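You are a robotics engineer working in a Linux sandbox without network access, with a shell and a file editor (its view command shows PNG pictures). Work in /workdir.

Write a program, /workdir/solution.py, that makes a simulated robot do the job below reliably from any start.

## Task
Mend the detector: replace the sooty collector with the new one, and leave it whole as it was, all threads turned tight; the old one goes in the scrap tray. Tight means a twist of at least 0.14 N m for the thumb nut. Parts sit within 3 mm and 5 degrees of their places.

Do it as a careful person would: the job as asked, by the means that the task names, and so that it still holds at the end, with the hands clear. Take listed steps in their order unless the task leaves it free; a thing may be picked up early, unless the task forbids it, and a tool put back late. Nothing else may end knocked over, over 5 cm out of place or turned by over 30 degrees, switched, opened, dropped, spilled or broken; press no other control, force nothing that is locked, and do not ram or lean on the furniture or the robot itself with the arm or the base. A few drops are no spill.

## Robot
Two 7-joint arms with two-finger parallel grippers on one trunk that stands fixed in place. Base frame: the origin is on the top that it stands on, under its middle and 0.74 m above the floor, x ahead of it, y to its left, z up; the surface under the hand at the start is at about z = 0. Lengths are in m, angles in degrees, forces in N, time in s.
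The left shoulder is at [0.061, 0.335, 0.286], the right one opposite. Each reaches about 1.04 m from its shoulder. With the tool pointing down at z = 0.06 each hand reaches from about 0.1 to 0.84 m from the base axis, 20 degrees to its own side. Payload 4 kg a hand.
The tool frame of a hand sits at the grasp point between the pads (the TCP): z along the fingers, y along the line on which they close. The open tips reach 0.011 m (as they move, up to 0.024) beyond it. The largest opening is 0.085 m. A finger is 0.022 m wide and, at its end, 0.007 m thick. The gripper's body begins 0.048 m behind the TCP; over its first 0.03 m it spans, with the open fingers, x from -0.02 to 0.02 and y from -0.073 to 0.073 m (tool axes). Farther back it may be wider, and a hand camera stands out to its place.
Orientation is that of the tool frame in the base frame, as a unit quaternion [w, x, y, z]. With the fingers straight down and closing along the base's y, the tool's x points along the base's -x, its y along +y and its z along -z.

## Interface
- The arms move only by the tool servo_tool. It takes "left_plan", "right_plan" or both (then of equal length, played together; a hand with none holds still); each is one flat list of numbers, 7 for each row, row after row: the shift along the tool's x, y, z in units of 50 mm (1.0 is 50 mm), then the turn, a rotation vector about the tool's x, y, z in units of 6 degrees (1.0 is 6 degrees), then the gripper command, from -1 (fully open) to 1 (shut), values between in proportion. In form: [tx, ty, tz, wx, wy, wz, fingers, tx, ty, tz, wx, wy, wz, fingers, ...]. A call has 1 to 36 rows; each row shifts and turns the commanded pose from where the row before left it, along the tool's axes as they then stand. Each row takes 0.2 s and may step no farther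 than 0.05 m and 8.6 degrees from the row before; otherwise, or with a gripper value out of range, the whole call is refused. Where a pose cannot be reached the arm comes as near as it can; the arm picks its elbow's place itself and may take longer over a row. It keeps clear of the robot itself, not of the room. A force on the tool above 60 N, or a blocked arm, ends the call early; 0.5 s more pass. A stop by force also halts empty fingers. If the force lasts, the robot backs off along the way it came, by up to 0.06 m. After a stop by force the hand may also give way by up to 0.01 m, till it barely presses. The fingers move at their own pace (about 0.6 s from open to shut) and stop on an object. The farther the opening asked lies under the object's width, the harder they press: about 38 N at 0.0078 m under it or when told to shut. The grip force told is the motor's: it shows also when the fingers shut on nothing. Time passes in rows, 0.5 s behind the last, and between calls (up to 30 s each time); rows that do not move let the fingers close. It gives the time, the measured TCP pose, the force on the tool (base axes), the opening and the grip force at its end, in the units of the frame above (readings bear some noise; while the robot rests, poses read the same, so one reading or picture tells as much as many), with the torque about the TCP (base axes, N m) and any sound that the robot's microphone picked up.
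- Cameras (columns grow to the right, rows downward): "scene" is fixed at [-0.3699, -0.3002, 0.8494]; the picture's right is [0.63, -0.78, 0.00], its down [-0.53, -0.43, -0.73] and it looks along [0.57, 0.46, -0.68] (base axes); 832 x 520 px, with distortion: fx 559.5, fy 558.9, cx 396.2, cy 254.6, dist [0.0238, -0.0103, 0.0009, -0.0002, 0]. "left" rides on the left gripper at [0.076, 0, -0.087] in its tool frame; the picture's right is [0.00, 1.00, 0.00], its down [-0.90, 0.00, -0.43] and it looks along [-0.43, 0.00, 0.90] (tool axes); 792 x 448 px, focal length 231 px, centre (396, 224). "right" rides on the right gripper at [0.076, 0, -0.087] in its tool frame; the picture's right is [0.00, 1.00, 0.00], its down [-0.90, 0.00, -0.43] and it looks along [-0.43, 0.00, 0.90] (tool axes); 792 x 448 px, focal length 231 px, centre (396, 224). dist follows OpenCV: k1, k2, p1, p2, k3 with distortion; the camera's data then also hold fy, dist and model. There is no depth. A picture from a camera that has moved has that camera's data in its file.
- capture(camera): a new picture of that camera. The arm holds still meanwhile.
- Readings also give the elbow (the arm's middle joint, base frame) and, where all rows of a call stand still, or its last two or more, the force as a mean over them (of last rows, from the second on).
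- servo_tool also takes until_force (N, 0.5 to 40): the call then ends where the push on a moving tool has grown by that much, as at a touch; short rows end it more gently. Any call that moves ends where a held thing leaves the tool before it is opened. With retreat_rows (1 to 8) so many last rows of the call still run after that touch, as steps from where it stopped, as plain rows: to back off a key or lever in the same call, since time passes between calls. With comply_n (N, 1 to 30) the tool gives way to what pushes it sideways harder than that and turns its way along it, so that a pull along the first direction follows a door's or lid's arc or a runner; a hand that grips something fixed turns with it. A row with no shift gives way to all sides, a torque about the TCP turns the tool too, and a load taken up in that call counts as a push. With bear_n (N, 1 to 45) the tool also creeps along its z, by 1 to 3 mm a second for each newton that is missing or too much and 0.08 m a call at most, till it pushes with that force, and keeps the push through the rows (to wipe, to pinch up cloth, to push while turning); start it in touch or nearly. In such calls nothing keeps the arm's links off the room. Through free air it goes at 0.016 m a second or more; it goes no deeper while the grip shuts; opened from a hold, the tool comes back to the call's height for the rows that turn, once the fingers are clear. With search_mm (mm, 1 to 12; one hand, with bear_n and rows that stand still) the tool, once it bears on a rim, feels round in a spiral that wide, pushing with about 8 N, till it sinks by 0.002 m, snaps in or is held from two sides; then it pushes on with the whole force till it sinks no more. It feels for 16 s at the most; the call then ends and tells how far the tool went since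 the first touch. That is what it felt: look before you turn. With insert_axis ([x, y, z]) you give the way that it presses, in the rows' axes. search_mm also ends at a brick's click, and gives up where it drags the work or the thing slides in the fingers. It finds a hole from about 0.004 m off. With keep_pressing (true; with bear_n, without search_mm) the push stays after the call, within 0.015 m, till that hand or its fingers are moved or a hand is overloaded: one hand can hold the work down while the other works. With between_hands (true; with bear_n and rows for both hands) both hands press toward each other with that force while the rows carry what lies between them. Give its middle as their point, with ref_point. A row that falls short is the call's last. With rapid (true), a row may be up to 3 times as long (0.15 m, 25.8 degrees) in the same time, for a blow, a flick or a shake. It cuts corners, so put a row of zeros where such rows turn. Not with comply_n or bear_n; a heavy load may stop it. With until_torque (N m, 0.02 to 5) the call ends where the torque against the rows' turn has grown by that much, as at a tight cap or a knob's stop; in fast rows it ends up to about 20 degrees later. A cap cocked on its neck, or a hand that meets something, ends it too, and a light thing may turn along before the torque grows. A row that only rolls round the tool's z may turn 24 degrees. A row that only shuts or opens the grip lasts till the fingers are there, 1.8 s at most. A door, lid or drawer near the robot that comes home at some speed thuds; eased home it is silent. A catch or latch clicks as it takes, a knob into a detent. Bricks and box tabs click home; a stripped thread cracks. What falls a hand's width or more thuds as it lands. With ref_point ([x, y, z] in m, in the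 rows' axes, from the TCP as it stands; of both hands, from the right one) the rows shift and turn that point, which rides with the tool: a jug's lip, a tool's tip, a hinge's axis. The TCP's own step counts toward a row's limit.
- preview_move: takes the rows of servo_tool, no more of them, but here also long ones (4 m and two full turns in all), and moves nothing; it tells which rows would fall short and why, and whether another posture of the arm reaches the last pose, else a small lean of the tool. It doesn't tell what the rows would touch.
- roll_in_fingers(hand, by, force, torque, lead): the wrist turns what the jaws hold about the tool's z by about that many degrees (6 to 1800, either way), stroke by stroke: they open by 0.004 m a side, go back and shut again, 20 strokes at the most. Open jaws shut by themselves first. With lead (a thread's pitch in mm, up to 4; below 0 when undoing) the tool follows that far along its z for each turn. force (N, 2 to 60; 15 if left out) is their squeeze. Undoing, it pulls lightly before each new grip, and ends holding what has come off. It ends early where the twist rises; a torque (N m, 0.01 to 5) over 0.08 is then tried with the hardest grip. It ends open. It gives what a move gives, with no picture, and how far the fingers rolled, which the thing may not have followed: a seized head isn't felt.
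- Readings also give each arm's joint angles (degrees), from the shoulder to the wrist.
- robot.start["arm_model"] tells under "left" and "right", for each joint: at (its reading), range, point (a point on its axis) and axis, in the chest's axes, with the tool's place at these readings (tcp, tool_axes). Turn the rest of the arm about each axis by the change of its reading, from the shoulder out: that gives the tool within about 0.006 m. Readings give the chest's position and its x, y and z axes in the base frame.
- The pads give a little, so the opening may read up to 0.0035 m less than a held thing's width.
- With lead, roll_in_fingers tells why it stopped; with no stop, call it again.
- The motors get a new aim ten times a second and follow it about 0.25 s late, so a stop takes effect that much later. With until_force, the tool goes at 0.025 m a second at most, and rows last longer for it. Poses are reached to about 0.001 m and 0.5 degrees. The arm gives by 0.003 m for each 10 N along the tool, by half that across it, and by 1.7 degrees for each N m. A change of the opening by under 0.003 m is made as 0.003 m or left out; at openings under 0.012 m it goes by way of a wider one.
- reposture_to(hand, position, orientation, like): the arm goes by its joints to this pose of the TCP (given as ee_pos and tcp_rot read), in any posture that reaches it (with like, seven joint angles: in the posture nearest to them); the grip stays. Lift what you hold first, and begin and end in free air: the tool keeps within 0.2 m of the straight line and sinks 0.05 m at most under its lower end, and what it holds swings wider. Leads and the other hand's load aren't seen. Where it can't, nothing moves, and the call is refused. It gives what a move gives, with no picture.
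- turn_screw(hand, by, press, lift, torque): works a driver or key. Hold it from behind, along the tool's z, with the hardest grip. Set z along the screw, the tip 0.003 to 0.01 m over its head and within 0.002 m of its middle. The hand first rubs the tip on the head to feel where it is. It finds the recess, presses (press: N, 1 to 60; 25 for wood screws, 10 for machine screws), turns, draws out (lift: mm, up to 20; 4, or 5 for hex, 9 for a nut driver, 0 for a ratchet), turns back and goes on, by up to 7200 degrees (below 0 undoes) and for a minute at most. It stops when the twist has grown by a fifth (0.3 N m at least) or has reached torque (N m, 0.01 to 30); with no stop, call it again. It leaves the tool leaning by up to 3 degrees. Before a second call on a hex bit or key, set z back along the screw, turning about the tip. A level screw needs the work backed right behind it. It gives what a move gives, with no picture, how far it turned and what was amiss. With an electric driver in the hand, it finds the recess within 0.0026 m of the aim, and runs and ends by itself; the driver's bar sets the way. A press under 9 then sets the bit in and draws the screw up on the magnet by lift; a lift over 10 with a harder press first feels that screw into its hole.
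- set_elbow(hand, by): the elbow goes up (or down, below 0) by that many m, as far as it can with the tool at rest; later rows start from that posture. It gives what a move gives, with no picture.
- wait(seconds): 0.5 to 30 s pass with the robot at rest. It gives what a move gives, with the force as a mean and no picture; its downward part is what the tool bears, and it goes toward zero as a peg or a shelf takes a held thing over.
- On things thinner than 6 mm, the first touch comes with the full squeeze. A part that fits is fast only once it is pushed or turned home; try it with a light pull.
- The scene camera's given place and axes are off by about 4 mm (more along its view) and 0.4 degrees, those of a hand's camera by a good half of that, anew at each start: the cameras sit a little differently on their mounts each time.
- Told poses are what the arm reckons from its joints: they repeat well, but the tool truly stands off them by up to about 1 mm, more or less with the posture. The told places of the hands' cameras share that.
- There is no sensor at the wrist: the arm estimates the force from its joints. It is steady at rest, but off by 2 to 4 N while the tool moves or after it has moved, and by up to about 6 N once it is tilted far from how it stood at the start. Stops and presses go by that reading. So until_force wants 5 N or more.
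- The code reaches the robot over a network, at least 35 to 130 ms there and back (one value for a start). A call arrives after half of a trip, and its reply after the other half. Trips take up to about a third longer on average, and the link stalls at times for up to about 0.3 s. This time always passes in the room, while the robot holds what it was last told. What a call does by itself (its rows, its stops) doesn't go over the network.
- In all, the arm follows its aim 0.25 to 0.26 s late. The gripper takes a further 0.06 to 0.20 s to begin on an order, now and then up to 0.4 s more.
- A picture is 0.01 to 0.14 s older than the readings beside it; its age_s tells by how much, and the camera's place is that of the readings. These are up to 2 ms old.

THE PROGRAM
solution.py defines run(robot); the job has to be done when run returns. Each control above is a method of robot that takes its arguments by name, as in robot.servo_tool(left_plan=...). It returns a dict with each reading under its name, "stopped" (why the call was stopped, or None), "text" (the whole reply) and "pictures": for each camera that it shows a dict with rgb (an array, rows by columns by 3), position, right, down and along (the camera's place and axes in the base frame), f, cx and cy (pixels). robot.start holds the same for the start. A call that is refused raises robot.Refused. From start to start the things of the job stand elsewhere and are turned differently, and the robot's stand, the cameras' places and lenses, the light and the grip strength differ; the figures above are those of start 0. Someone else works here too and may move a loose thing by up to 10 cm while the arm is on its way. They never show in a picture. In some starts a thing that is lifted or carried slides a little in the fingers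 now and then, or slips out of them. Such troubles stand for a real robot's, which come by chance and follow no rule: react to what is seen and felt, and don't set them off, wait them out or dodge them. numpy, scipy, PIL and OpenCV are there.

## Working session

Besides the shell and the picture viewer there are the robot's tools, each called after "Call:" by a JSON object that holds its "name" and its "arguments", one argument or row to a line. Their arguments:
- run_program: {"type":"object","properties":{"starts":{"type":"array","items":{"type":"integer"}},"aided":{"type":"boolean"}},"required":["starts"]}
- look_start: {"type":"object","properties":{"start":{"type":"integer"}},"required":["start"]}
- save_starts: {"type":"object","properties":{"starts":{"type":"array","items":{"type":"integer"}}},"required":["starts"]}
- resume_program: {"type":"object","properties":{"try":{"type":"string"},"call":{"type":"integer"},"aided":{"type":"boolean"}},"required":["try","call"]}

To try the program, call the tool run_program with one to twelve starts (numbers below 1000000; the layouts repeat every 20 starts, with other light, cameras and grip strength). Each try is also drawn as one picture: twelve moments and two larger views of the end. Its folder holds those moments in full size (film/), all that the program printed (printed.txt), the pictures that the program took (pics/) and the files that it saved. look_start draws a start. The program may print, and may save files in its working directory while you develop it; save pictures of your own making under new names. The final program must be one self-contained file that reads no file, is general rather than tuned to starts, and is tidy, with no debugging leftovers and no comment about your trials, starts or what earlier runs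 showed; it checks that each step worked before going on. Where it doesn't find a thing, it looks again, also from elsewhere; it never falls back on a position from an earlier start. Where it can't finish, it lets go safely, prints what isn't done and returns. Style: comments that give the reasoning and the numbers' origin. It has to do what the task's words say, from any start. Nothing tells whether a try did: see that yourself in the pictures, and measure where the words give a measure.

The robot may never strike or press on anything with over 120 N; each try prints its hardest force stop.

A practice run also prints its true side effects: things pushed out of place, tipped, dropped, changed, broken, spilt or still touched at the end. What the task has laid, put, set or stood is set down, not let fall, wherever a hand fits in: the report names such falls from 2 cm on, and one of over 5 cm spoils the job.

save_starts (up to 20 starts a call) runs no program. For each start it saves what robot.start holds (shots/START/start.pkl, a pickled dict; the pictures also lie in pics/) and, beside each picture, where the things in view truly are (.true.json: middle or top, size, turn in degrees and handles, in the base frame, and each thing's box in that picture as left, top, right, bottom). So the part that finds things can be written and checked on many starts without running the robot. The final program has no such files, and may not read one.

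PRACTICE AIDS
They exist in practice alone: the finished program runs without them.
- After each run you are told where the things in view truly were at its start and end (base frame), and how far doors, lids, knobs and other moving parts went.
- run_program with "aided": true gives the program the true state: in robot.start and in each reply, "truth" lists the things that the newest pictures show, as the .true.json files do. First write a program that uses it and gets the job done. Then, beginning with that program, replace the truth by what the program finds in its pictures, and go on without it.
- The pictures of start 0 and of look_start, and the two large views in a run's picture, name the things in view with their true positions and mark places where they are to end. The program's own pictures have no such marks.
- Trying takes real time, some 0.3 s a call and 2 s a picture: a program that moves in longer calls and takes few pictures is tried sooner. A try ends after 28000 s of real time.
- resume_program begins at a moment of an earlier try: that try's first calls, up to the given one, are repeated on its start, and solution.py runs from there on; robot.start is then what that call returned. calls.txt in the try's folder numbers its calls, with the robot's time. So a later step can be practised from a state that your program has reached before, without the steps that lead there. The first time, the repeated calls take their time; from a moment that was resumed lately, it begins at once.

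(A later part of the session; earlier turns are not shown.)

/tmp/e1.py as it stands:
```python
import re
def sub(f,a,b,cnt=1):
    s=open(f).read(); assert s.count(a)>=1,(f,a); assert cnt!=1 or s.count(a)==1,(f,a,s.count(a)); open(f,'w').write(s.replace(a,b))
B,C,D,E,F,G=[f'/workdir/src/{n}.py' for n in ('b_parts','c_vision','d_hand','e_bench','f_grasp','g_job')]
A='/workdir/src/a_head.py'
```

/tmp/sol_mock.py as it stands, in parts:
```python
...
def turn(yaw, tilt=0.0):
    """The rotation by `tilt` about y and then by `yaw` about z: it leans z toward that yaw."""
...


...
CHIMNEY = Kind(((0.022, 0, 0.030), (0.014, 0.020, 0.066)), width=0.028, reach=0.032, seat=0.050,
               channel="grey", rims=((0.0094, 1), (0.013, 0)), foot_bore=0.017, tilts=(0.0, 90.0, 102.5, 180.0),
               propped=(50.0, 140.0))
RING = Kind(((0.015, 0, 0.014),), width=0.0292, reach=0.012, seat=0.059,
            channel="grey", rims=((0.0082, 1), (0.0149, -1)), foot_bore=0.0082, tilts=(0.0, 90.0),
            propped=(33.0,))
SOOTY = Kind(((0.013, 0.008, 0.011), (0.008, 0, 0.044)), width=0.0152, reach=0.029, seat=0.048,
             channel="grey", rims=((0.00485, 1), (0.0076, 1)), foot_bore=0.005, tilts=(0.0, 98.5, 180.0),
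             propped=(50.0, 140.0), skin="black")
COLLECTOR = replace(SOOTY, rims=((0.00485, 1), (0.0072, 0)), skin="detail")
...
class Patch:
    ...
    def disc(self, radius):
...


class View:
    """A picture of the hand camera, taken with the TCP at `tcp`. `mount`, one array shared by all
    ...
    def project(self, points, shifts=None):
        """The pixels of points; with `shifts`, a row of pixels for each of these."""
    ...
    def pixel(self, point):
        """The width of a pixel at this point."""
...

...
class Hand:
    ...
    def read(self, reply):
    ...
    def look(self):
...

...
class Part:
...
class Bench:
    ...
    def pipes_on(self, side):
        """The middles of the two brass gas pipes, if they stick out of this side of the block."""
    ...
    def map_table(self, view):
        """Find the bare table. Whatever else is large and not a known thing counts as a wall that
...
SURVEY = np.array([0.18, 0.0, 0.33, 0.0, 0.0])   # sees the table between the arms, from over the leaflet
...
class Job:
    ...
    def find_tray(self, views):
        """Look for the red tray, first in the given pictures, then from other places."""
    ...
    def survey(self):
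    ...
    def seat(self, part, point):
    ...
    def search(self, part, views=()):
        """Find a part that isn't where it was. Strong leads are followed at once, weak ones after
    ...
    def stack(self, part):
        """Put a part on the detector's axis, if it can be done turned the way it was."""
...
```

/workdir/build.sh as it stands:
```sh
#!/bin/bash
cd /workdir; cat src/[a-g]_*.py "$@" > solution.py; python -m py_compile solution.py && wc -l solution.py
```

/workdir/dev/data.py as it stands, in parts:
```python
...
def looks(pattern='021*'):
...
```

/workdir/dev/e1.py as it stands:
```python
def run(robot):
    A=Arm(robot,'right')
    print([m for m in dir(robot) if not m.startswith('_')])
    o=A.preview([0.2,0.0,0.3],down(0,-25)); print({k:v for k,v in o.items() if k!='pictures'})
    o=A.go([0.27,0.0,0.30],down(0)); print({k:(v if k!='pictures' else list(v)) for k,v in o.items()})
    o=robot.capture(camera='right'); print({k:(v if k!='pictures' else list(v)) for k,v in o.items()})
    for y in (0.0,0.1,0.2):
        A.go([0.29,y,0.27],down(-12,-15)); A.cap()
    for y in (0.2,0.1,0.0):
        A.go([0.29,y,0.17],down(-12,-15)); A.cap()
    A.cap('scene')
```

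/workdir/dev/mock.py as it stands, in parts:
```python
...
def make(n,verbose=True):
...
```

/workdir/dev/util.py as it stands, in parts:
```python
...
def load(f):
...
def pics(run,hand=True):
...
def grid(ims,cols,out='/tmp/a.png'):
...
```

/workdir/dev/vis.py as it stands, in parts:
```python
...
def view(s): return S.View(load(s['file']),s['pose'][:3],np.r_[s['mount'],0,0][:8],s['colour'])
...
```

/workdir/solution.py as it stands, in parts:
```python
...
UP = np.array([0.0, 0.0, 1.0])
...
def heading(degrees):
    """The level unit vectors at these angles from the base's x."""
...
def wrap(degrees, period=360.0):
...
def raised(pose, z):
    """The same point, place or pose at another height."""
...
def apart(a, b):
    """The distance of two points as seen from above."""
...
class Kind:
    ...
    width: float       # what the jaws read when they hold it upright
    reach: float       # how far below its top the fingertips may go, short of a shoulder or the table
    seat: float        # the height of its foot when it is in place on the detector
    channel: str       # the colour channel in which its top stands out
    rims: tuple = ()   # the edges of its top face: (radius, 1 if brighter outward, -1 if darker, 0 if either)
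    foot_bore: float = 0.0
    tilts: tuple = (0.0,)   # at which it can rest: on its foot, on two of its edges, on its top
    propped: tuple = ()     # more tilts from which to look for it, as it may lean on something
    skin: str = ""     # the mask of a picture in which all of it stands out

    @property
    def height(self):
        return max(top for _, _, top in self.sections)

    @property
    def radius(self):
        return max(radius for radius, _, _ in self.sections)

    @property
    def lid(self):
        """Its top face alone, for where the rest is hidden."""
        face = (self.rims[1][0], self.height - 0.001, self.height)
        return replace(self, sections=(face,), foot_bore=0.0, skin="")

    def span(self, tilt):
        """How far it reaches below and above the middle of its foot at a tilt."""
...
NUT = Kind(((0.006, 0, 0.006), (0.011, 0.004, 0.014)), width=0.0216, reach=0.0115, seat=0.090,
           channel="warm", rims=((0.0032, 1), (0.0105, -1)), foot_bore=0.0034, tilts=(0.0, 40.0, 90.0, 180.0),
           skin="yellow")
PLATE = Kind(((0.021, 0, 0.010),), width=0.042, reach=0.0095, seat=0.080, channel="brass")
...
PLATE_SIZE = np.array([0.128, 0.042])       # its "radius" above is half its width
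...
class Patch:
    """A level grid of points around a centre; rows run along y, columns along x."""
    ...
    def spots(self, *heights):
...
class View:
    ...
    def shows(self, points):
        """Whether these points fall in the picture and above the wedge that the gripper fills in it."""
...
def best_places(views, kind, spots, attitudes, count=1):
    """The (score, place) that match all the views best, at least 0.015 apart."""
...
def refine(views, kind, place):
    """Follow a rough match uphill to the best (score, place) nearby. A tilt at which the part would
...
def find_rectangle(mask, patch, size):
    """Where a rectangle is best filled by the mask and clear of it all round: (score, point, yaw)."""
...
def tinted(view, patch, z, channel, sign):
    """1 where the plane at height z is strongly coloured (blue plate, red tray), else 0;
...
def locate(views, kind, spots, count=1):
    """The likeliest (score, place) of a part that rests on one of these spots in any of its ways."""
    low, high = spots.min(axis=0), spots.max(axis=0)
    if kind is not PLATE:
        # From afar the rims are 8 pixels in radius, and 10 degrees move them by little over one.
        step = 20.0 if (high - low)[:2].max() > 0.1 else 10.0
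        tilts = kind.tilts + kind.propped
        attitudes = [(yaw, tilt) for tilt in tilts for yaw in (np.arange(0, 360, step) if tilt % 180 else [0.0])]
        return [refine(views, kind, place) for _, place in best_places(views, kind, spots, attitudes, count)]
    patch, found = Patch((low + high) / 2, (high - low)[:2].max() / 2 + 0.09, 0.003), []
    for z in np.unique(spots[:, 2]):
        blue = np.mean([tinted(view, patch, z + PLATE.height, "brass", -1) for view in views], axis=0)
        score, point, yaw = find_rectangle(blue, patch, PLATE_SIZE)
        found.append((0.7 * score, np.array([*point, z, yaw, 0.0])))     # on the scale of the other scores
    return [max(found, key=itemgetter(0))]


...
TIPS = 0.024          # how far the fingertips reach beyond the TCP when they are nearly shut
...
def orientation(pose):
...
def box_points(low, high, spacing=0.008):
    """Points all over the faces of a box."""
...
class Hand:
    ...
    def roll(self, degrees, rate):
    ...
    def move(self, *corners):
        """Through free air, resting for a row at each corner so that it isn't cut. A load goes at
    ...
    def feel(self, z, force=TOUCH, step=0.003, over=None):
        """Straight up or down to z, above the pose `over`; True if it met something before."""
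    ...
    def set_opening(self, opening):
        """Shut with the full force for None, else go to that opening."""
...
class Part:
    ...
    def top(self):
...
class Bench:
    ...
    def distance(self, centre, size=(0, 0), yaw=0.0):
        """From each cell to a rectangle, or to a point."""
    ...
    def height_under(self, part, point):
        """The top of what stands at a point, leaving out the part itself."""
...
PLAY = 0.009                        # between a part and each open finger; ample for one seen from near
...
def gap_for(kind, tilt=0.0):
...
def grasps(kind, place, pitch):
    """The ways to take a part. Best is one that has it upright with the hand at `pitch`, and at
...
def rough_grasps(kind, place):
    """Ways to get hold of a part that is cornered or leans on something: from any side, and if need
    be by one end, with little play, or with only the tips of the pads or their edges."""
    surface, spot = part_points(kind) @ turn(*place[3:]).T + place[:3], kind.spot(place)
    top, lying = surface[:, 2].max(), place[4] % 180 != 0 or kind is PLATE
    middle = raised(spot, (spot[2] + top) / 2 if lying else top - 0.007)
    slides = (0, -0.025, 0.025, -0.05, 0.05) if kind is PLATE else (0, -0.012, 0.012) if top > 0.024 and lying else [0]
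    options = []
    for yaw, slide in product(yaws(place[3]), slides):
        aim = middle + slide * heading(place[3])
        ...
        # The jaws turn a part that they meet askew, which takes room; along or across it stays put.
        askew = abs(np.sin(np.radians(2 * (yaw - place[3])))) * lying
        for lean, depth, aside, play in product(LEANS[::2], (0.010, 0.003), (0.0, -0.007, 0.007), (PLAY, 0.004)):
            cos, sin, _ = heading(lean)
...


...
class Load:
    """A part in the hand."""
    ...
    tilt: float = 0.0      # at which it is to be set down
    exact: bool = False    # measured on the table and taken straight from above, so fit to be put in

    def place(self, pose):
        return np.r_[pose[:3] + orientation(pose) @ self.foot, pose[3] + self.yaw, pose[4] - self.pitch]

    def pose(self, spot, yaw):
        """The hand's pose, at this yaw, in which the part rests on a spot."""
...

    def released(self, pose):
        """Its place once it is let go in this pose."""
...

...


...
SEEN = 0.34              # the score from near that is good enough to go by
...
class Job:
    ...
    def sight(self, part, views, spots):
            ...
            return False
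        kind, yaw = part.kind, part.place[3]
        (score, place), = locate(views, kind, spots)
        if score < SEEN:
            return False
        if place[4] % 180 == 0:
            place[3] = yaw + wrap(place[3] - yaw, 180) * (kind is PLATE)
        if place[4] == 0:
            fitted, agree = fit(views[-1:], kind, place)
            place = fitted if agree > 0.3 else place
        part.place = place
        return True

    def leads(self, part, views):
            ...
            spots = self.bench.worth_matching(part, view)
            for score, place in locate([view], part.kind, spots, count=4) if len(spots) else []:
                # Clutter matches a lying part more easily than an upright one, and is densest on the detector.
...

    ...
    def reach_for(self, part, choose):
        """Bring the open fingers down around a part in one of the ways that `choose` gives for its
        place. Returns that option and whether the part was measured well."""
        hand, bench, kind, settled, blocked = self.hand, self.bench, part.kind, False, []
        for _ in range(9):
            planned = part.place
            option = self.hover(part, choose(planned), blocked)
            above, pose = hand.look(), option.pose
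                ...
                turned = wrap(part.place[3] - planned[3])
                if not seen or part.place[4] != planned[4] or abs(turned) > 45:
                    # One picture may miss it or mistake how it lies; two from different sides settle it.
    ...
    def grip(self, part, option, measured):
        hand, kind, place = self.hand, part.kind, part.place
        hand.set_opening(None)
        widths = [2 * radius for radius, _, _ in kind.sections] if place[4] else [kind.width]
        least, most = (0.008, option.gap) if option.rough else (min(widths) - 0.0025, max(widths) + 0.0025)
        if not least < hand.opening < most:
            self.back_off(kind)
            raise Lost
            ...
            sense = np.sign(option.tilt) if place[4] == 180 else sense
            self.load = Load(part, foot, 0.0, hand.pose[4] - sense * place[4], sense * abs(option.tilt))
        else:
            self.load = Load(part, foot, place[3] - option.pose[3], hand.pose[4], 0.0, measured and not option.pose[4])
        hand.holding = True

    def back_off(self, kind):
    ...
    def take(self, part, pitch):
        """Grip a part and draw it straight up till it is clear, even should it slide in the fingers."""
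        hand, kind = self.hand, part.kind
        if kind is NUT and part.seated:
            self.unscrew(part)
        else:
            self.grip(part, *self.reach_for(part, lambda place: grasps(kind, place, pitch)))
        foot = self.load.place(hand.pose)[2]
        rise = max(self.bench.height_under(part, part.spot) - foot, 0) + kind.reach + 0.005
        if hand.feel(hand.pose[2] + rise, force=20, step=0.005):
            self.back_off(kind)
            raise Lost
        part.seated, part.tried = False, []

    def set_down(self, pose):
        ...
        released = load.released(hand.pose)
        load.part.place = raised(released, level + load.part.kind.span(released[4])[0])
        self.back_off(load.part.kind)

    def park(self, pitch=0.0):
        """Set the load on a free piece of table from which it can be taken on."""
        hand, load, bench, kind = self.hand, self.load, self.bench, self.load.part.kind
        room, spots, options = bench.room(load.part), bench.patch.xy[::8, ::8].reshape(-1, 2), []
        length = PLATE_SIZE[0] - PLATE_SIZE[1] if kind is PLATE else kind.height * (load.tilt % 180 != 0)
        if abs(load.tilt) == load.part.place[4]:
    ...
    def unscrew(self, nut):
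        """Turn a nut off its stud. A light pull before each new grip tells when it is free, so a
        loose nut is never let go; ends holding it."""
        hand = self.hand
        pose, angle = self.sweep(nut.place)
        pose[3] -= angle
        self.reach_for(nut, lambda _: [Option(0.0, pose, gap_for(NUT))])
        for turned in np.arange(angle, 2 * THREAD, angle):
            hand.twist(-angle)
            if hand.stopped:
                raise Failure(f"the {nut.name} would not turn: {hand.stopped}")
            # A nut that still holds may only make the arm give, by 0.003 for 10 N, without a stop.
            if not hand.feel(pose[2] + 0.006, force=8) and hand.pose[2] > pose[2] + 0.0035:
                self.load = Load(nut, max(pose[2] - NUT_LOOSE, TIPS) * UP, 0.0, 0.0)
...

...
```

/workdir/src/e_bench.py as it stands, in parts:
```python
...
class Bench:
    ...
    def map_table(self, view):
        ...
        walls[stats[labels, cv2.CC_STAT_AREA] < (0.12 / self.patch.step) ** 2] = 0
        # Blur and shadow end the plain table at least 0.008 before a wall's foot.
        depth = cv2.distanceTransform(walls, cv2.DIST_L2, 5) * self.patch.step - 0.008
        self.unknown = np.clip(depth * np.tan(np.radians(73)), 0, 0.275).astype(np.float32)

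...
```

View /tmp/a.png

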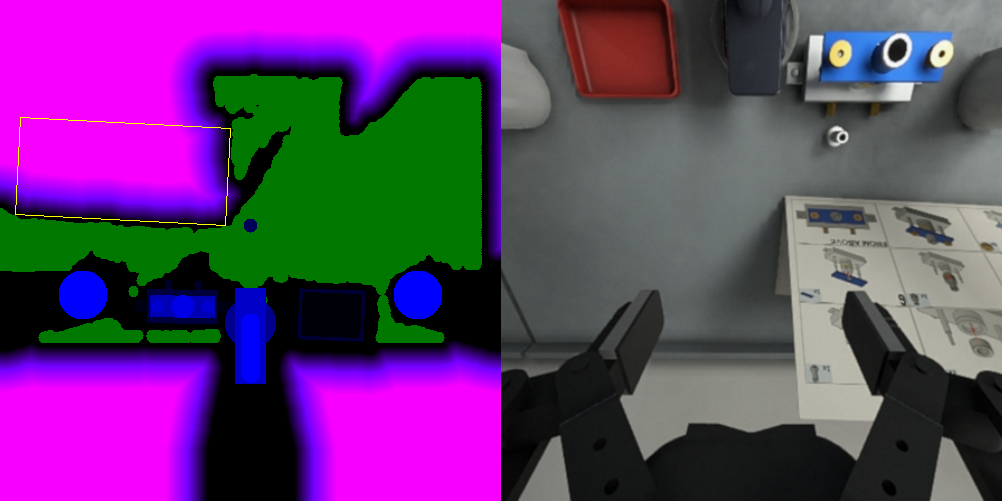

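```bash
cd /workdir; cat > /tmp/mp2.py <<'E'
import sys; sys.path.insert(0,'/workdir/dev')
import mock, cv2, numpy as np, pickle, json, glob, os
from util import *
S=mock.S
out={}
for run in sorted(glob.glob('/workdir/runs/0[23]*_start*'),reverse=True):
    name=os.path.basename(run); n=int(name.split('start')[1])
    if n%20 in out or int(name[:3]) in (25,26,27,34) or not os.path.exists(run+'/looks.pkl'): continue
    P=pics(name)[:5]
    L=pickle.load(open(f'{run}/looks.pkl','rb'))
    T=[t for l in L for t in l['truth'] or [] if t['name']=='leaflet']
    if len(P)<5 or not T: continue
    mock.survey_pics=lambda n:P
    r,job=mock.make(n%20)
    job.search=lambda *a:None
    keep={}
    mt=S.Bench.map_table
    def m(self,v): keep['v']=v; return mt(self,v)
    S.Bench.map_table=m
    try: job.survey()
    except Exception as e: print(name,e); continue
    finally: S.Bench.map_table=mt
    b=job.bench; v=keep['v']
    out[n%20]=dict(run=name,t=T[0],pic=P[0],tcp=v.tcp,mount=v.mount.copy(),colour=v.table_colour,centre=b.centre,yaw=b.yaw,tray=b.tray,pipes=b.pipes,side=job.side)
pickle.dump(out,open('/tmp/walls.pkl','wb')); print(sorted(out))
E
timeout 570 python /tmp/mp2.py
```

```text
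[0, 1, 2, 3, 4, 5, 6, 7, 8, 9, 10, 11, 12, 13, 14, 15, 16, 17, 18, 19]
```

```bash
cd /workdir; cat > /tmp/mp3.py <<'E'
import sys; sys.path.insert(0,'/workdir/dev')
import mock, cv2, numpy as np, pickle
from util import *
S=mock.S
D=pickle.load(open('/tmp/walls.pkl','rb')); ims=[]
for n,d in sorted(D.items()):
    b=S.Bench(d['centre'],d['yaw']); b.tray=d['tray']; b.pipes=d['pipes']
    for k,p in zip((S.NUT,S.NUT,S.PLATE,S.CHIMNEY),b.studs+[b.centre]*2): b.parts.append(S.Part(k,'',np.array([*p,k.seat,b.yaw,0])))
    v=S.View(d['pic'],d['tcp'],d['mount'],d['colour']); b.map_table(v)
    t=d['t']; c=np.array(t['centre']); sz=np.array(t['size'])
    loc=(b.patch.xy-c[:2])@S.turn(t['yaw'])[:2,:2]
    true=np.where(np.abs(loc[...,0])<sz[0]/2,np.clip(1-np.abs(loc[...,1])/(sz[1]/2),0,1)*sz[2],0)
    # level distance by which the map has to be grown to cover the tent
    need=0
    near=np.abs(b.patch.xy[...,1])<0.45
    for g in range(0,60,2):
        if ((cv2.dilate(b.unknown,b.patch.disc(g/1000))+0.003>=true)|~near).all(): break
    front=(true>0.02)&(true<0.24)&(np.abs(loc[...,0])<0.12)&(b.patch.xy[...,0]<c[0]-0.02)
    print(n,t['yaw'],c[:2],'grow mm',g,'front excess mm',round(float(np.median((b.unknown-true)[front]))*1000*0.364))
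    im=np.dstack([np.clip((true-b.unknown)*2000,0,255),b.bare*120,np.clip(b.unknown*900,0,255)]).astype(np.uint8)
    q=np.array([c[:2]+S.turn(t['yaw'])[:2,:2]@(sz[:2]/2*s) for s in ((1,1),(1,-1),(-1,-1),(-1,1))])
    cv2.polylines(im,[np.int32((q-b.patch.origin)/b.patch.step)],True,(0,255,255),2)
    im=cv2.resize(cv2.flip(cv2.transpose(im),-1)[:400],(300,240)); cv2.putText(im,str(n),(5,20),0,0.7,(255,255,255),2); ims.append(im)
grid(ims,5)
E
python /tmp/mp3.py
```

```text
0 -102.0 [0.392 0.1  ] grow mm 58 front excess mm 15
1 -93.0 [0.309 0.256] grow mm 58 front excess mm 13
2 -86.0 [0.337 0.163] grow mm 58 front excess mm 11
3 -93.0 [0.377 0.252] grow mm 58 front excess mm 13
4 -96.0 [0.441 0.111] grow mm 28 front excess mm 16
5 -100.0 [0.456 0.03 ] grow mm 28 front excess mm 17
6 -86.0 [0.304 0.086] grow mm 24 front excess mm 5
7 -84.0 [0.372 0.019] grow mm 42 front excess mm 13
8 -105.0 [0.442 0.056] grow mm 36 front excess mm 18
9 -81.0 [0.45  0.164] grow mm 32 front excess mm 18
10 -87.0 [0.42  0.073] grow mm 32 front excess mm 17
11 -94.0 [0.455 0.137] grow mm 24 front excess mm 18
12 -101.0 [0.464 0.118] grow mm 32 front excess mm 18
13 -84.0 [0.445 0.186] grow mm 22 front excess mm 17
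14 -91.0 [0.343 0.192] grow mm 58 front excess mm 19
15 -107.0 [0.346 0.171] grow mm 58 front excess mm 12
16 -101.0 [0.359 0.214] grow mm 58 front excess mm 15
17 -104.0 [0.456 0.194] grow mm 58 front excess mm 17
18 -84.0 [0.426 0.1  ] grow mm 30 front excess mm 19
19 93.0 [-0.239 -0.089] grow mm 58 front excess mm -22
```

View /tmp/a.png

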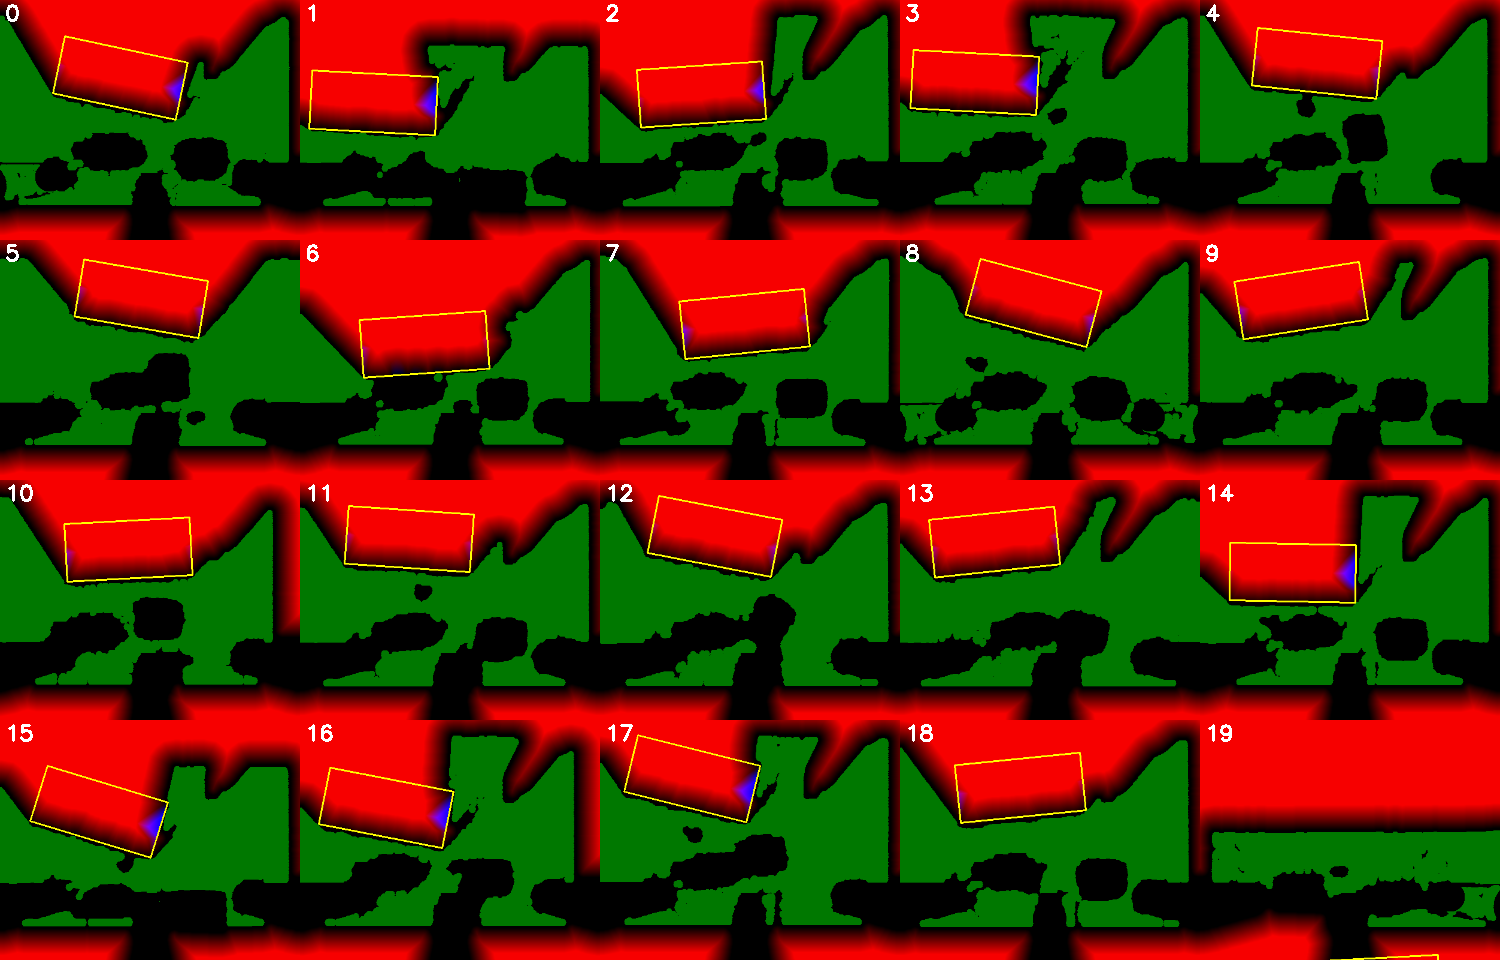

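```bash
cd /workdir; python - <<'E'
exec(open('/tmp/e1.py').read())
sub(E,"""        # Blur and shadow end the plain table at least 0.008 before a wall's foot.
        depth = cv2.distanceTransform(walls, cv2.DIST_L2, 5) * self.patch.step - 0.008
""","""        # Its side edges are upright, so depth along y counts tenfold. Blur and shadow end the plain
        # table at least 0.008 before its foot.
        depth = ndimage.distance_transform_edt(walls, sampling=(10, 1)) * self.patch.step - 0.008
""")
E
python /tmp/mp3.py
```

```text
0 -102.0 [0.392 0.1  ] grow mm 4 front excess mm 17
1 -93.0 [0.309 0.256] grow mm 4 front excess mm 13
2 -86.0 [0.337 0.163] grow mm 2 front excess mm 12
3 -93.0 [0.377 0.252] grow mm 2 front excess mm 14
4 -96.0 [0.441 0.111] grow mm 4 front excess mm 17
5 -100.0 [0.456 0.03 ] grow mm 4 front excess mm 19
6 -86.0 [0.304 0.086] grow mm 10 front excess mm 9
7 -84.0 [0.372 0.019] grow mm 2 front excess mm 13
8 -105.0 [0.442 0.056] grow mm 8 front excess mm 21
9 -81.0 [0.45  0.164] grow mm 4 front excess mm 20
10 -87.0 [0.42  0.073] grow mm 0 front excess mm 18
11 -94.0 [0.455 0.137] grow mm 0 front excess mm 19
12 -101.0 [0.464 0.118] grow mm 2 front excess mm 21
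13 -84.0 [0.445 0.186] grow mm 4 front excess mm 19
14 -91.0 [0.343 0.192] grow mm 4 front excess mm 19
15 -107.0 [0.346 0.171] grow mm 8 front excess mm 17
16 -101.0 [0.359 0.214] grow mm 4 front excess mm 17
17 -104.0 [0.456 0.194] grow mm 4 front excess mm 20
18 -84.0 [0.426 0.1  ] grow mm 2 front excess mm 20
19 93.0 [-0.239 -0.089] grow mm 58 front excess mm -9
```

View /tmp/a.png

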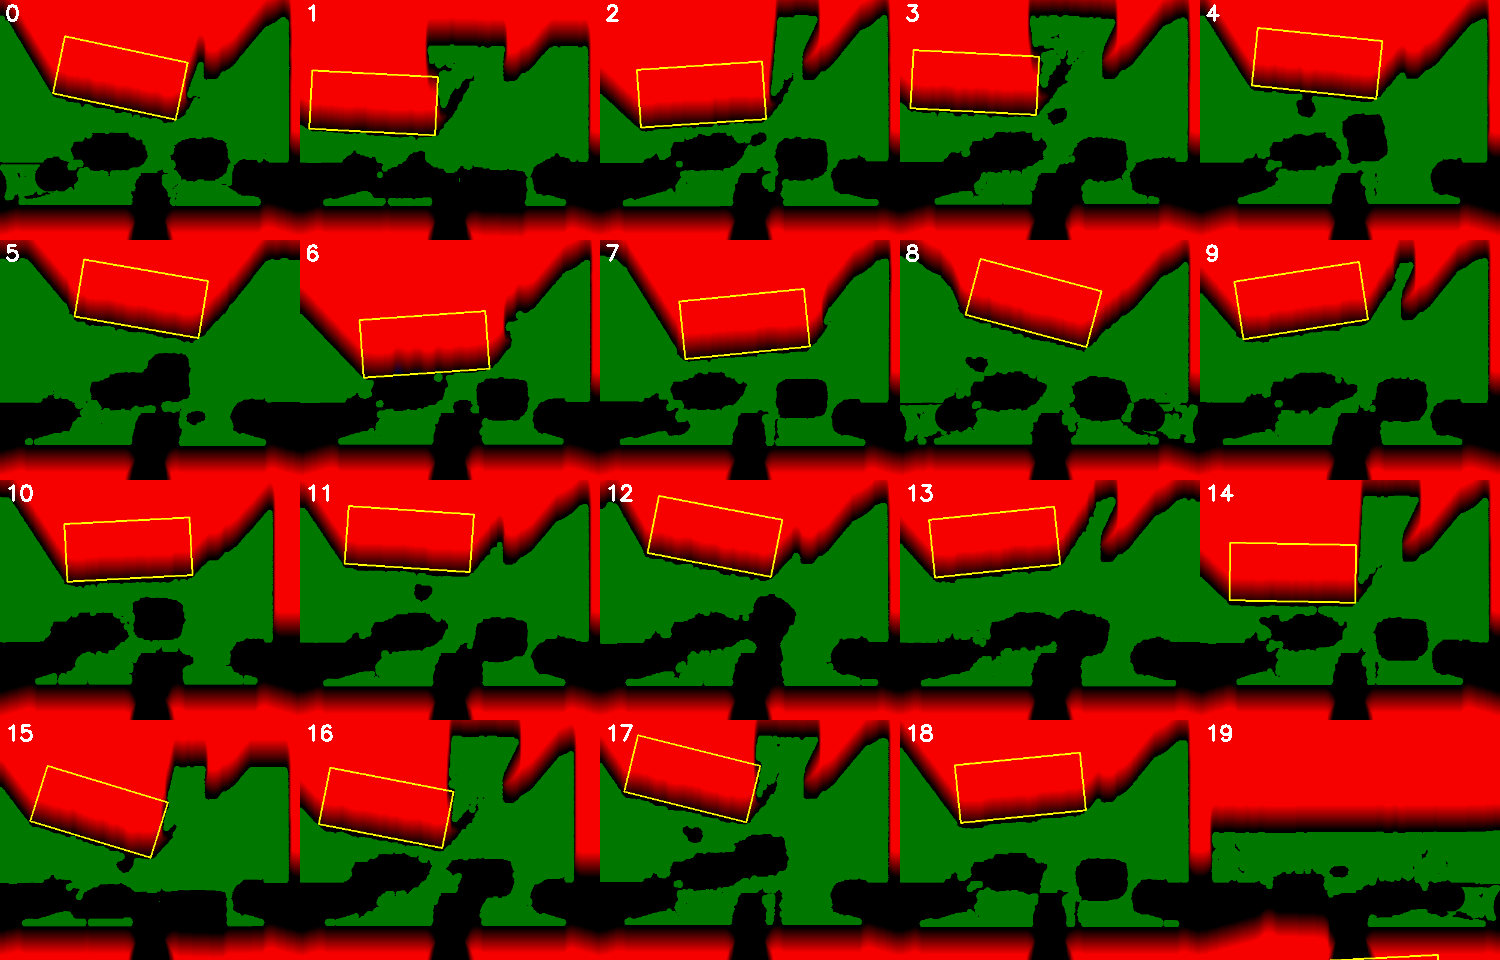

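```bash
cd /workdir; cp -r src /tmp/src_035; grep -n "PLATE" src/*.py | cut -c1-170
```

```text
src/b_parts.py:54:PLATE = Kind(((0.021, 0, 0.010),), width=0.042, reach=0.0095, seat=0.080, channel="brass")
src/b_parts.py:66:PLATE_SIZE = np.array([0.128, 0.042])       # its "radius" above is half its width
src/c_vision.py:258:    if kind is not PLATE:
src/c_vision.py:266:        blue = np.mean([tinted(view, patch, z + PLATE.height, "brass", -1) for view in views], axis=0)
src/c_vision.py:267:        score, point, yaw = find_rectangle(blue, patch, PLATE_SIZE)
src/c_vision.py:283:        out, length = np.roll(PLATE_SIZE, quarter) / 2
src/c_vision.py:352:    if kind is PLATE:
src/d_hand.py:46:    if kind is PLATE:
src/d_hand.py:47:        return box_points((*-PLATE_SIZE / 2, 0.002), (*PLATE_SIZE / 2, kind.height))
src/e_bench.py:78:        if kind is PLATE:
src/e_bench.py:79:            return self.distance(part.place, PLATE_SIZE, yaw)
src/e_bench.py:166:        levels = np.float32([TRAY_FLOOR, BLOCK_TOP] + [p.top for p in others if p.kind is PLATE])
src/e_bench.py:172:            free &= (self.distance_to(other) > needs) | (other.kind is PLATE)
src/e_bench.py:177:        found = [spots, spots[np.isclose(spots[:, 2], PLATE.height, atol=0.003)] * [1, 1, 0]]
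src/f_grasp.py:58:            turned = yaws(place[3], 180 if kind is PLATE else 15)
src/f_grasp.py:79:    top, lying = surface[:, 2].max(), place[4] % 180 != 0 or kind is PLATE
src/f_grasp.py:81:    slides = (0, -0.025, 0.025, -0.05, 0.05) if kind is PLATE else (0, -0.012, 0.012) if top > 0.024 and lying else [0]
src/g_job.py:156:                blue = tinted(view, patch, PLATE.seat + PLATE.height, "brass", -1)
src/g_job.py:157:                score, centre, yaw = find_rectangle(blue, patch, PLATE_SIZE)
src/g_job.py:199:        kinds = {"first thumb nut": NUT, "second thumb nut": NUT, "clamp plate": PLATE, "chimney": CHIMNEY,
src/g_job.py:230:            place[3] = yaw + wrap(place[3] - yaw, 180) * (kind is PLATE)
src/g_job.py:411:        length = PLATE_SIZE[0] - PLATE_SIZE[1] if kind is PLATE else kind.height * (load.tilt % 180 != 0)
src/g_job.py:556:            turned = [(3 * (abs(wrap(yaw - first)) > 1), yaw) for yaw in yaws(first, 180 if part.kind is PLATE else 15)]
```

```bash
cd /workdir; python - <<'E'
exec(open('/tmp/e1.py').read())
sub(B,"""    skin: str = ""     # the mask of a picture in which all of it stands out
""","""    skin: str = ""     # the mask of a picture in which all of it stands out
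    length: float = 0.0     # of the plate, which isn't round; its "radius" is half its width
""")
sub(B,"""    @property
    def lid(self):""","""    @property
    def size(self):
        return np.array([self.length, 2 * self.radius])

    @property
    def lid(self):""")
sub(B,"""seat=0.080, channel="brass")
""","""seat=0.080, channel="brass", length=0.128)
EDGEWISE = replace(PLATE, sections=((0.005, 0, 0.042),), width=0.010, reach=0.012)    # fallen onto its long edge
""")
sub(B,"""PLATE_SIZE = np.array([0.128, 0.042])       # its "radius" above is half its width
""","")
sub(C,'''    """The likeliest (score, place) of a part that rests on one of these spots in any of its ways."""
    low, high = spots.min(axis=0), spots.max(axis=0)
    if kind is not PLATE:''','''    """The likeliest (score, place, kind) of a part that rests on one of these spots in any of its ways."""
    low, high = spots.min(axis=0), spots.max(axis=0)
    if not kind.length:''')
sub(C,"""        return [refine(views, kind, place) for _, place in best_places(views, kind, spots, attitudes, count)]
""","""        return [(*refine(views, kind, place), kind) for _, place in best_places(views, kind, spots, attitudes, count)]
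""")
sub(C,"""    for z in np.unique(spots[:, 2]):
        blue = np.mean([tinted(view, patch, z + PLATE.height, "brass", -1) for view in views], axis=0)
        score, point, yaw = find_rectangle(blue, patch, PLATE_SIZE)
        found.append((0.7 * score, np.array([*point, z, yaw, 0.0])))     # on the scale of the other scores
""","""    for kind, z in [(PLATE, z) for z in np.unique(spots[:, 2])] + [(EDGEWISE, 0.0)]:
        # From any side, its footprint is what shows blue both near its foot and near its top.
        blue = [[tinted(view, patch, z + h, "brass", -1) for h in (0.003, kind.height - 0.002)] for view in views]
        score, point, yaw = find_rectangle(np.min(blue, axis=1).mean(axis=0), patch, kind.size)
        found.append((0.7 * score, np.array([*point, z, yaw, 0.0]), kind))     # on the scale of the other scores
""")
sub(C,"np.roll(PLATE_SIZE, quarter)","np.roll(kind.size, quarter)")
sub(D,"""    if kind is PLATE:
        return box_points((*-PLATE_SIZE / 2, 0.002), (*PLATE_SIZE / 2, kind.height))""","""    if kind.length:
        return box_points((*-kind.size / 2, 0.002), (*kind.size / 2, kind.height))""")
sub(E,"""        if kind is PLATE:
            return self.distance(part.place, PLATE_SIZE, yaw)""","""        if kind.length:
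            return self.distance(part.place, kind.size, yaw)""")
sub(F,"180 if kind is PLATE else 15","180 if kind.length else 15")
sub(F,"slides = (0, -0.025, 0.025, -0.05, 0.05) if kind is PLATE else","slides = (0, -0.025, 0.025, -0.05, 0.05) if kind.length else")
sub(F,"(yaw - place[3])))) * lying","(yaw - place[3])))) * (lying or kind is EDGEWISE)")
sub(F,"""so fit to be put in

""","""so fit to be put in
    edgewise: bool = False     # the plate on its edge; `foot` is then where it will lie once tipped over

""")
sub(G,"patch, PLATE_SIZE)","patch, PLATE.size)")
sub(G,"""        kind, yaw = part.kind, part.place[3]
        (score, place), = locate(views, kind, spots)
        if score < SEEN:
            return False
        if place[4] % 180 == 0:
            place[3] = yaw + wrap(place[3] - yaw, 180) * (kind is PLATE)
""","""        (score, place, kind), = locate(views, part.kind, spots)
        if score < SEEN:
            return False
        if place[4] % 180 == 0:
            place[3] = part.place[3] + wrap(place[3] - part.place[3], 180) * (kind.length > 0)
""")
sub(G,"""        part.place = place
        return True
""","""        part.kind, part.place = kind, place
        return True
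""")
sub(G,"for score, place in locate([view]","for score, place, _ in locate([view]")
sub(G,"length = PLATE_SIZE[0] - PLATE_SIZE[1] if kind is PLATE","length = kind.length - kind.width if kind is PLATE")
sub(G,"""        hand, bench, kind, settled, blocked = self.hand, self.bench, part.kind, False, []
        for _ in range(9):
            planned = part.place
""","""        hand, bench, settled, blocked = self.hand, self.bench, False, []
        for _ in range(9):
            kind, planned = part.kind, part.place
""")
sub(G,"if not seen or part.place[4] != planned[4] or abs(turned) > 45:","if not seen or part.kind is not kind or part.place[4] != planned[4] or abs(turned) > 45:")
sub(G,"""        hand.set_opening(None)
        widths =""","""        hand.set_opening(None)
        if kind.length:
            # The jaws tell for certain whether the plate lies flat.
            part.kind, kind = PLATE, min(PLATE, EDGEWISE, key=lambda way: abs(way.width - hand.opening))
        widths =""")
sub(G,"""            self.load = Load(part, foot, 0.0, hand.pose[4] - sense * place[4], sense * abs(option.tilt))
""","""            self.load = Load(part, foot, 0.0, hand.pose[4] - sense * place[4], sense * abs(option.tilt))
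        elif kind is EDGEWISE:
            fallen = (0, kind.radius + kind.height / 2, 0) - place[2] * UP @ orientation(hand.pose)
            self.load = Load(part, foot + fallen, 0.0, hand.pose[4], edgewise=True)
""")
sub(G,"""        hand, kind = self.hand, part.kind
        if kind is NUT and part.seated:
            self.unscrew(part)
        else:
            self.grip(part, *self.reach_for(part, lambda place: grasps(kind, place, pitch)))
        foot = self.load.place(hand.pose)[2]
        rise = max(self.bench.height_under(part, part.spot) - foot, 0) + kind.reach + 0.005
        if hand.feel(hand.pose[2] + rise, force=20, step=0.005):
            self.back_off(kind)
""","""        hand = self.hand
        if part.kind is NUT and part.seated:
            self.unscrew(part)
        else:
            self.grip(part, *self.reach_for(part, lambda place: grasps(part.kind, place, pitch)))
        foot = self.load.place(hand.pose)[2]
        rise = max(self.bench.height_under(part, part.spot) - foot, 0) + part.kind.reach + 0.005
        if hand.feel(hand.pose[2] + rise, force=20, step=0.005):
            self.back_off(part.kind)
""")
sub(G,"""        load.part.place = raised(released, level + load.part.kind.span(released[4])[0])
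        self.back_off(load.part.kind)
""","""        load.part.place = raised(released, level + load.part.kind.span(released[4])[0])
        if load.edgewise:
            # One finger pushes its top 0.016 aside, twice what it takes, and it falls in under the other.
            hand.set_opening(gap_for(EDGEWISE))
            high = raised(hand.pose, EDGEWISE.height - EDGEWISE.reach + TIPS)
            hand.move(high, high + np.r_[(PLAY + 0.016) * heading(high[3] + 90), 0, 0])
        self.back_off(load.part.kind)
""")
E
./build.sh; awk 'length>120' solution.py; cat > /tmp/pl.py <<'E'
import sys; sys.path.insert(0,'/workdir/dev')
from vis import *
import importlib.util
def old():
    src=''.join(open(f).read() for f in sorted(glob.glob('/tmp/src_035/[a-c]_*.py'))); open('/tmp/sol_old.py','w').write(src)
    spec=importlib.util.spec_from_file_location('solo','/tmp/sol_old.py'); O=importlib.util.module_from_spec(spec); sys.modules['solo']=O; spec.loader.exec_module(O); return O
O=old(); rng=np.random.default_rng(0)
for pat in sys.argv[1:]:
  for s in looks(pat):
    for t in s['truth'] or []:
        if t['name']=='clamp plate' and t['centre'][2]<0.06:
            c=np.array(t['centre']); d=np.linalg.norm(c-s['told'])
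            odd=t['tilt']%180>5 and t['tilt']%180<175
            if d>0.35 or (not odd and rng.random()>0.06): continue
            v=view(s)
            if not v.shows(c): continue
            sp=S.Patch(c,0.025,0.005).spots(0.0,0.03)
            (sc,p,k),=S.locate([v],S.PLATE,sp); (so,po),=O.locate([v],O.PLATE,sp)
            print(s['file'].split('/')[-3][-12:],s['n'],f"d{d:.2f} tilt {t['tilt']} z{c[2]} | {'EDGE' if k is S.EDGEWISE else 'flat'} {sc:.2f} z{p[2]} err {S.apart(p,c)*1000:.0f} | old {so:.2f} z{po[2]} err {S.apart(po,c)*1000:.0f}")
E
python /tmp/pl.py '035_start101' '02[5679]_start*' '031_start*' 2>&1 | tail -90
```

```text
1789 solution.py
035_start101 432 d0.17 tilt 0 z0.005 | flat 0.60 z0.0 err 0 | old 0.59 z0.0 err 0
035_start101 449 d0.27 tilt 73 z0.022 | EDGE 0.63 z0.0 err 0 | old 0.56 z0.0 err 7
035_start101 453 d0.29 tilt 73 z0.022 | EDGE 0.59 z0.0 err 0 | old 0.57 z0.0 err 6
035_start101 458 d0.18 tilt 73 z0.022 | EDGE 0.62 z0.0 err 12 | old 0.24 z0.0 err 13
035_start101 462 d0.17 tilt 73 z0.022 | EDGE 0.63 z0.0 err 0 | old 0.53 z0.0 err 7
035_start101 466 d0.17 tilt 73 z0.022 | EDGE 0.44 z0.0 err 9 | old 0.26 z0.03 err 109
035_start101 470 d0.16 tilt 73 z0.022 | EDGE 0.62 z0.0 err 12 | old 0.29 z0.03 err 110
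035_start101 481 d0.29 tilt 90 z0.021 | EDGE 0.64 z0.0 err 6 | old 0.20 z0.0 err 7
035_start101 489 d0.30 tilt 90 z0.021 | EDGE 0.39 z0.0 err 3 | old 0.32 z0.0 err 6
035_start101 497 d0.29 tilt 90 z0.021 | EDGE 0.53 z0.0 err 9 | old 0.26 z0.03 err 110
035_start101 515 d0.14 tilt 90 z0.021 | EDGE 0.65 z0.0 err 0 | old 0.26 z0.0 err 4
031_start0 432 d0.18 tilt 0 z0.005 | flat 0.60 z0.0 err 0 | old 0.59 z0.0 err 0
031_start0 477 d0.31 tilt 0 z0.005 | flat 0.61 z0.0 err 0 | old 0.61 z0.0 err 0
031_start0 705 d0.24 tilt 0 z0.005 | flat 0.26 z0.0 err 6 | old 0.26 z0.0 err 4
031_start0 833 d0.11 tilt 0 z0.005 | flat 0.55 z0.0 err 0 | old 0.55 z0.0 err 0
031_start0 1216 d0.18 tilt 0 z0.005 | flat 0.59 z0.0 err 0 | old 0.57 z0.0 err 0
031_start12 876 d0.26 tilt 0 z0.005 | flat 0.42 z0.0 err 4 | old 0.44 z0.0 err 6
031_start15 540 d0.24 tilt 180 z0.005 | flat 0.59 z0.0 err 0 | old 0.59 z0.0 err 0
031_start15 744 d0.22 tilt 180 z0.005 | flat 0.47 z0.0 err 0 | old 0.47 z0.0 err 0
031_start15 944 d0.21 tilt 180 z0.005 | flat 0.54 z0.0 err 0 | old 0.55 z0.0 err 0
031_start15 998 d0.30 tilt 180 z0.005 | flat 0.54 z0.0 err 0 | old 0.54 z0.0 err 0
031_start8 1011 d0.31 tilt 0 z0.005 | flat 0.55 z0.0 err 0 | old 0.54 z0.0 err 0
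```

```bash
cd /workdir; cat > /tmp/pl2.py <<'E'
import sys; sys.path.insert(0,'/workdir/dev')
from vis import *
ims=[]
for pat,want in (('031_start15',180),('031_start15',0),('035_start101',0)):
  L=[]
  for s in looks(pat):
    for t in s['truth'] or []:
        if t['name']=='clamp plate' and t['centre'][2]<0.01 and t['tilt']==want:
            c=np.array(t['centre']); L.append((np.linalg.norm(c-s['told']),c,s))
  L.sort(key=lambda x:x[0]); k=0
  for d,c,s in L:
    v=view(s)
    if not v.shows(c): continue
    im=np.clip(v.rgb*130,0,255).astype(np.uint8)[:,:,::-1].copy(); u=v.project(c); z=400/(0.17/v.pixel(c))
    o=cv2.warpAffine(im,np.array([[z,0,200-z*u[0]],[0,z,200-z*u[1]]]),(400,400),flags=cv2.INTER_CUBIC); cv2.putText(o,f"{pat[-3:]} tilt {want}",(2,14),0,0.5,(0,255,0),1); ims.append(o); k+=1
    if k==2: break
grid(ims,3)
E
python /tmp/pl2.py; grep -h "T .*clamp" runs/03[0-3]*/log.txt runs/02[5-9]*/log.txt | grep -o "clamp\[[^]]*\]y[-0-9.]*t[0-9]*" | sed 's/.*t//' | sort -n | uniq -c | tr '\n' ';'
```

```text
    445 0;     21 1;      2 179;     34 180;
```

View /tmp/a.png

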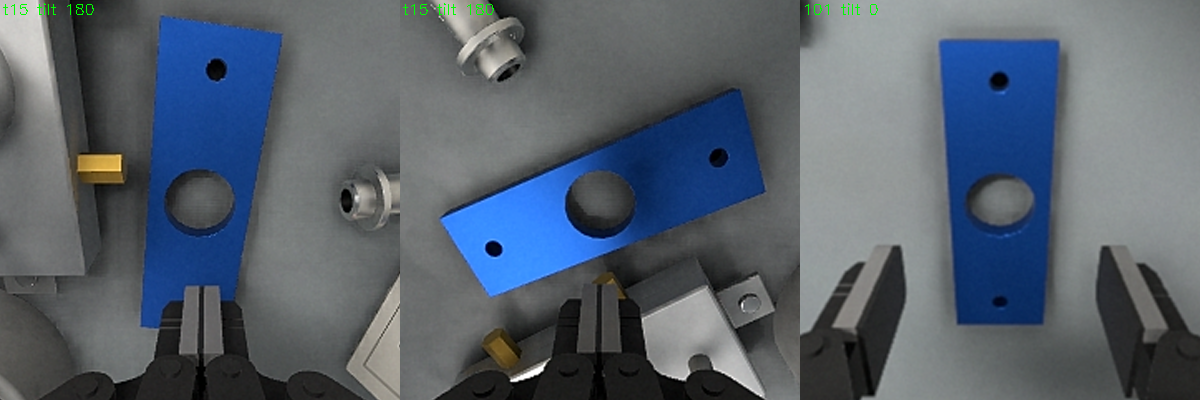

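```bash
cd /workdir; python - <<'E'
import pickle,numpy as np
L=pickle.load(open('/workdir/runs/035_start101/looks.pkl','rb'))
st=pickle.load(open('/workdir/shots/1/start.pkl','rb'))
m=st['arm_model']['right']
open('/tmp/res.py','w').write(f'''

def _res_steps(self):
    def setup():
        hand=self.hand; hand.mount[:]={np.round(L[-1]['mount'],6).tolist()}; hand.table_colour=np.array({L[-1]['colour'].tolist()},np.float32)
        hand.set_opening(0.06); hand.feel(max(hand.pose[2],0.2),20,0.02)
        hand.move(raised(hand.pose,0.33),np.r_[SURVEY[:3],360*round(hand.pose[3]/360),0]); top=hand.look()
        b=self.bench=Bench(np.array([0.0380,0.1349]),89.8); b.pipes=b.pipes_on(-1)
        kinds = {{"first thumb nut": NUT, "second thumb nut": NUT, "clamp plate": PLATE, "chimney": CHIMNEY,"insulator ring": RING, "sooty collector": SOOTY,"new collector":COLLECTOR}}
        b.parts=[Part(k,n,np.zeros(5)) for n,k in kinds.items()]
        *self.nuts, self.plate, self.chimney, self.ring, self.old, self.new = b.parts
        for p in (self.chimney,self.ring,self.new): self.seat(p,b.centre)
        T={{'n':[t['centre'] for t in _STATE['truth'] if t['name']=='thumb nut']}}
        for p,xy in zip((*self.nuts,self.old,self.plate),((0.194,-0.035),(0.13,0.204),(0.022,-0.136),(0.038,0.135))): p.place=np.array([*xy,0,0,0.]); p.seated=False
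        self.plate.seat_yaw=-90.0
        self.find_tray([top]); b.map_table(top); self.search(self.plate)
    return [('setup',setup),('plate',lambda:self.stack(self.plate))]
_steps=_res_steps
_init=Hand.__init__
def _init2(self,robot,side):
    robot.start.setdefault('arm_model',{{'right':{{'axis':{np.array(m['axis']).tolist()},'tool_axes':{np.array(m['tool_axes']).tolist()}}}}})
    _init(self,robot,side)
Hand.__init__=_init2
''')
E
./build.sh dev/shim.py /tmp/res.py; sed -n '444,446p;476,478p' runs/035_start101/calls.txt
```

```text
1910 solution.py
444 691.8 s preview_move
445 692.8 s servo_tool
446 694.1 s preview_move
476 739.0 s servo_tool
477 740.2 s servo_tool
478 741.0 s preview_move
```

Call:
{"name": "resume_program", "arguments": {
  "try": "runs/035_start101",
  "call": 445,
  "aided": true
}}

```text
start 101: the program ran to its end; ended at 793 s after 66 calls; force stops 0; side effects: none; picture: runs/036_start101/film.png
truly, at the start (base frame, m): new collector middle [0.115, 0.117, 0.022], turned -140.0 degrees; detector chimney middle [0.038, 0.135, 0.083], turned -90.0 degrees; clamp plate middle [0.038, 0.135, 0.085], turned -90.0 degrees; thumb nut middle [0.038, 0.185, 0.097], turned -90.0 degrees; thumb nut middle [0.038, 0.085, 0.097], turned -90.0 degrees; scrap tray top [0.018, -0.165, 0.004], turned -90.0 degrees; leaflet middle [0.309, 0.256, 0.133], turned -93.0 degrees
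truly, at the end (base frame, m): new collector middle [0.037, 0.135, 0.07], turned -143.0 degrees; detector chimney middle [0.038, 0.136, 0.083], turned -93.0 degrees; clamp plate middle [0.038, 0.135, 0.085], turned -90.0 degrees; thumb nut middle [0.194, -0.035, 0.007], turned -29.0 degrees; thumb nut middle [0.15, 0.203, 0.007], turned -18.0 degrees; sooty collector middle [0.022, -0.136, 0.026], turned -16.0 degrees; scrap tray top [0.018, -0.165, 0.004], turned -90.0 degrees; leaflet middle [0.309, 0.256, 0.133], turned -93.0 degrees; scrap tray middle [0.018, -0.165, 0.013], turned -90.0 degrees
The collector is replaced, both nuts are tight and the old collector is in the tray.
```

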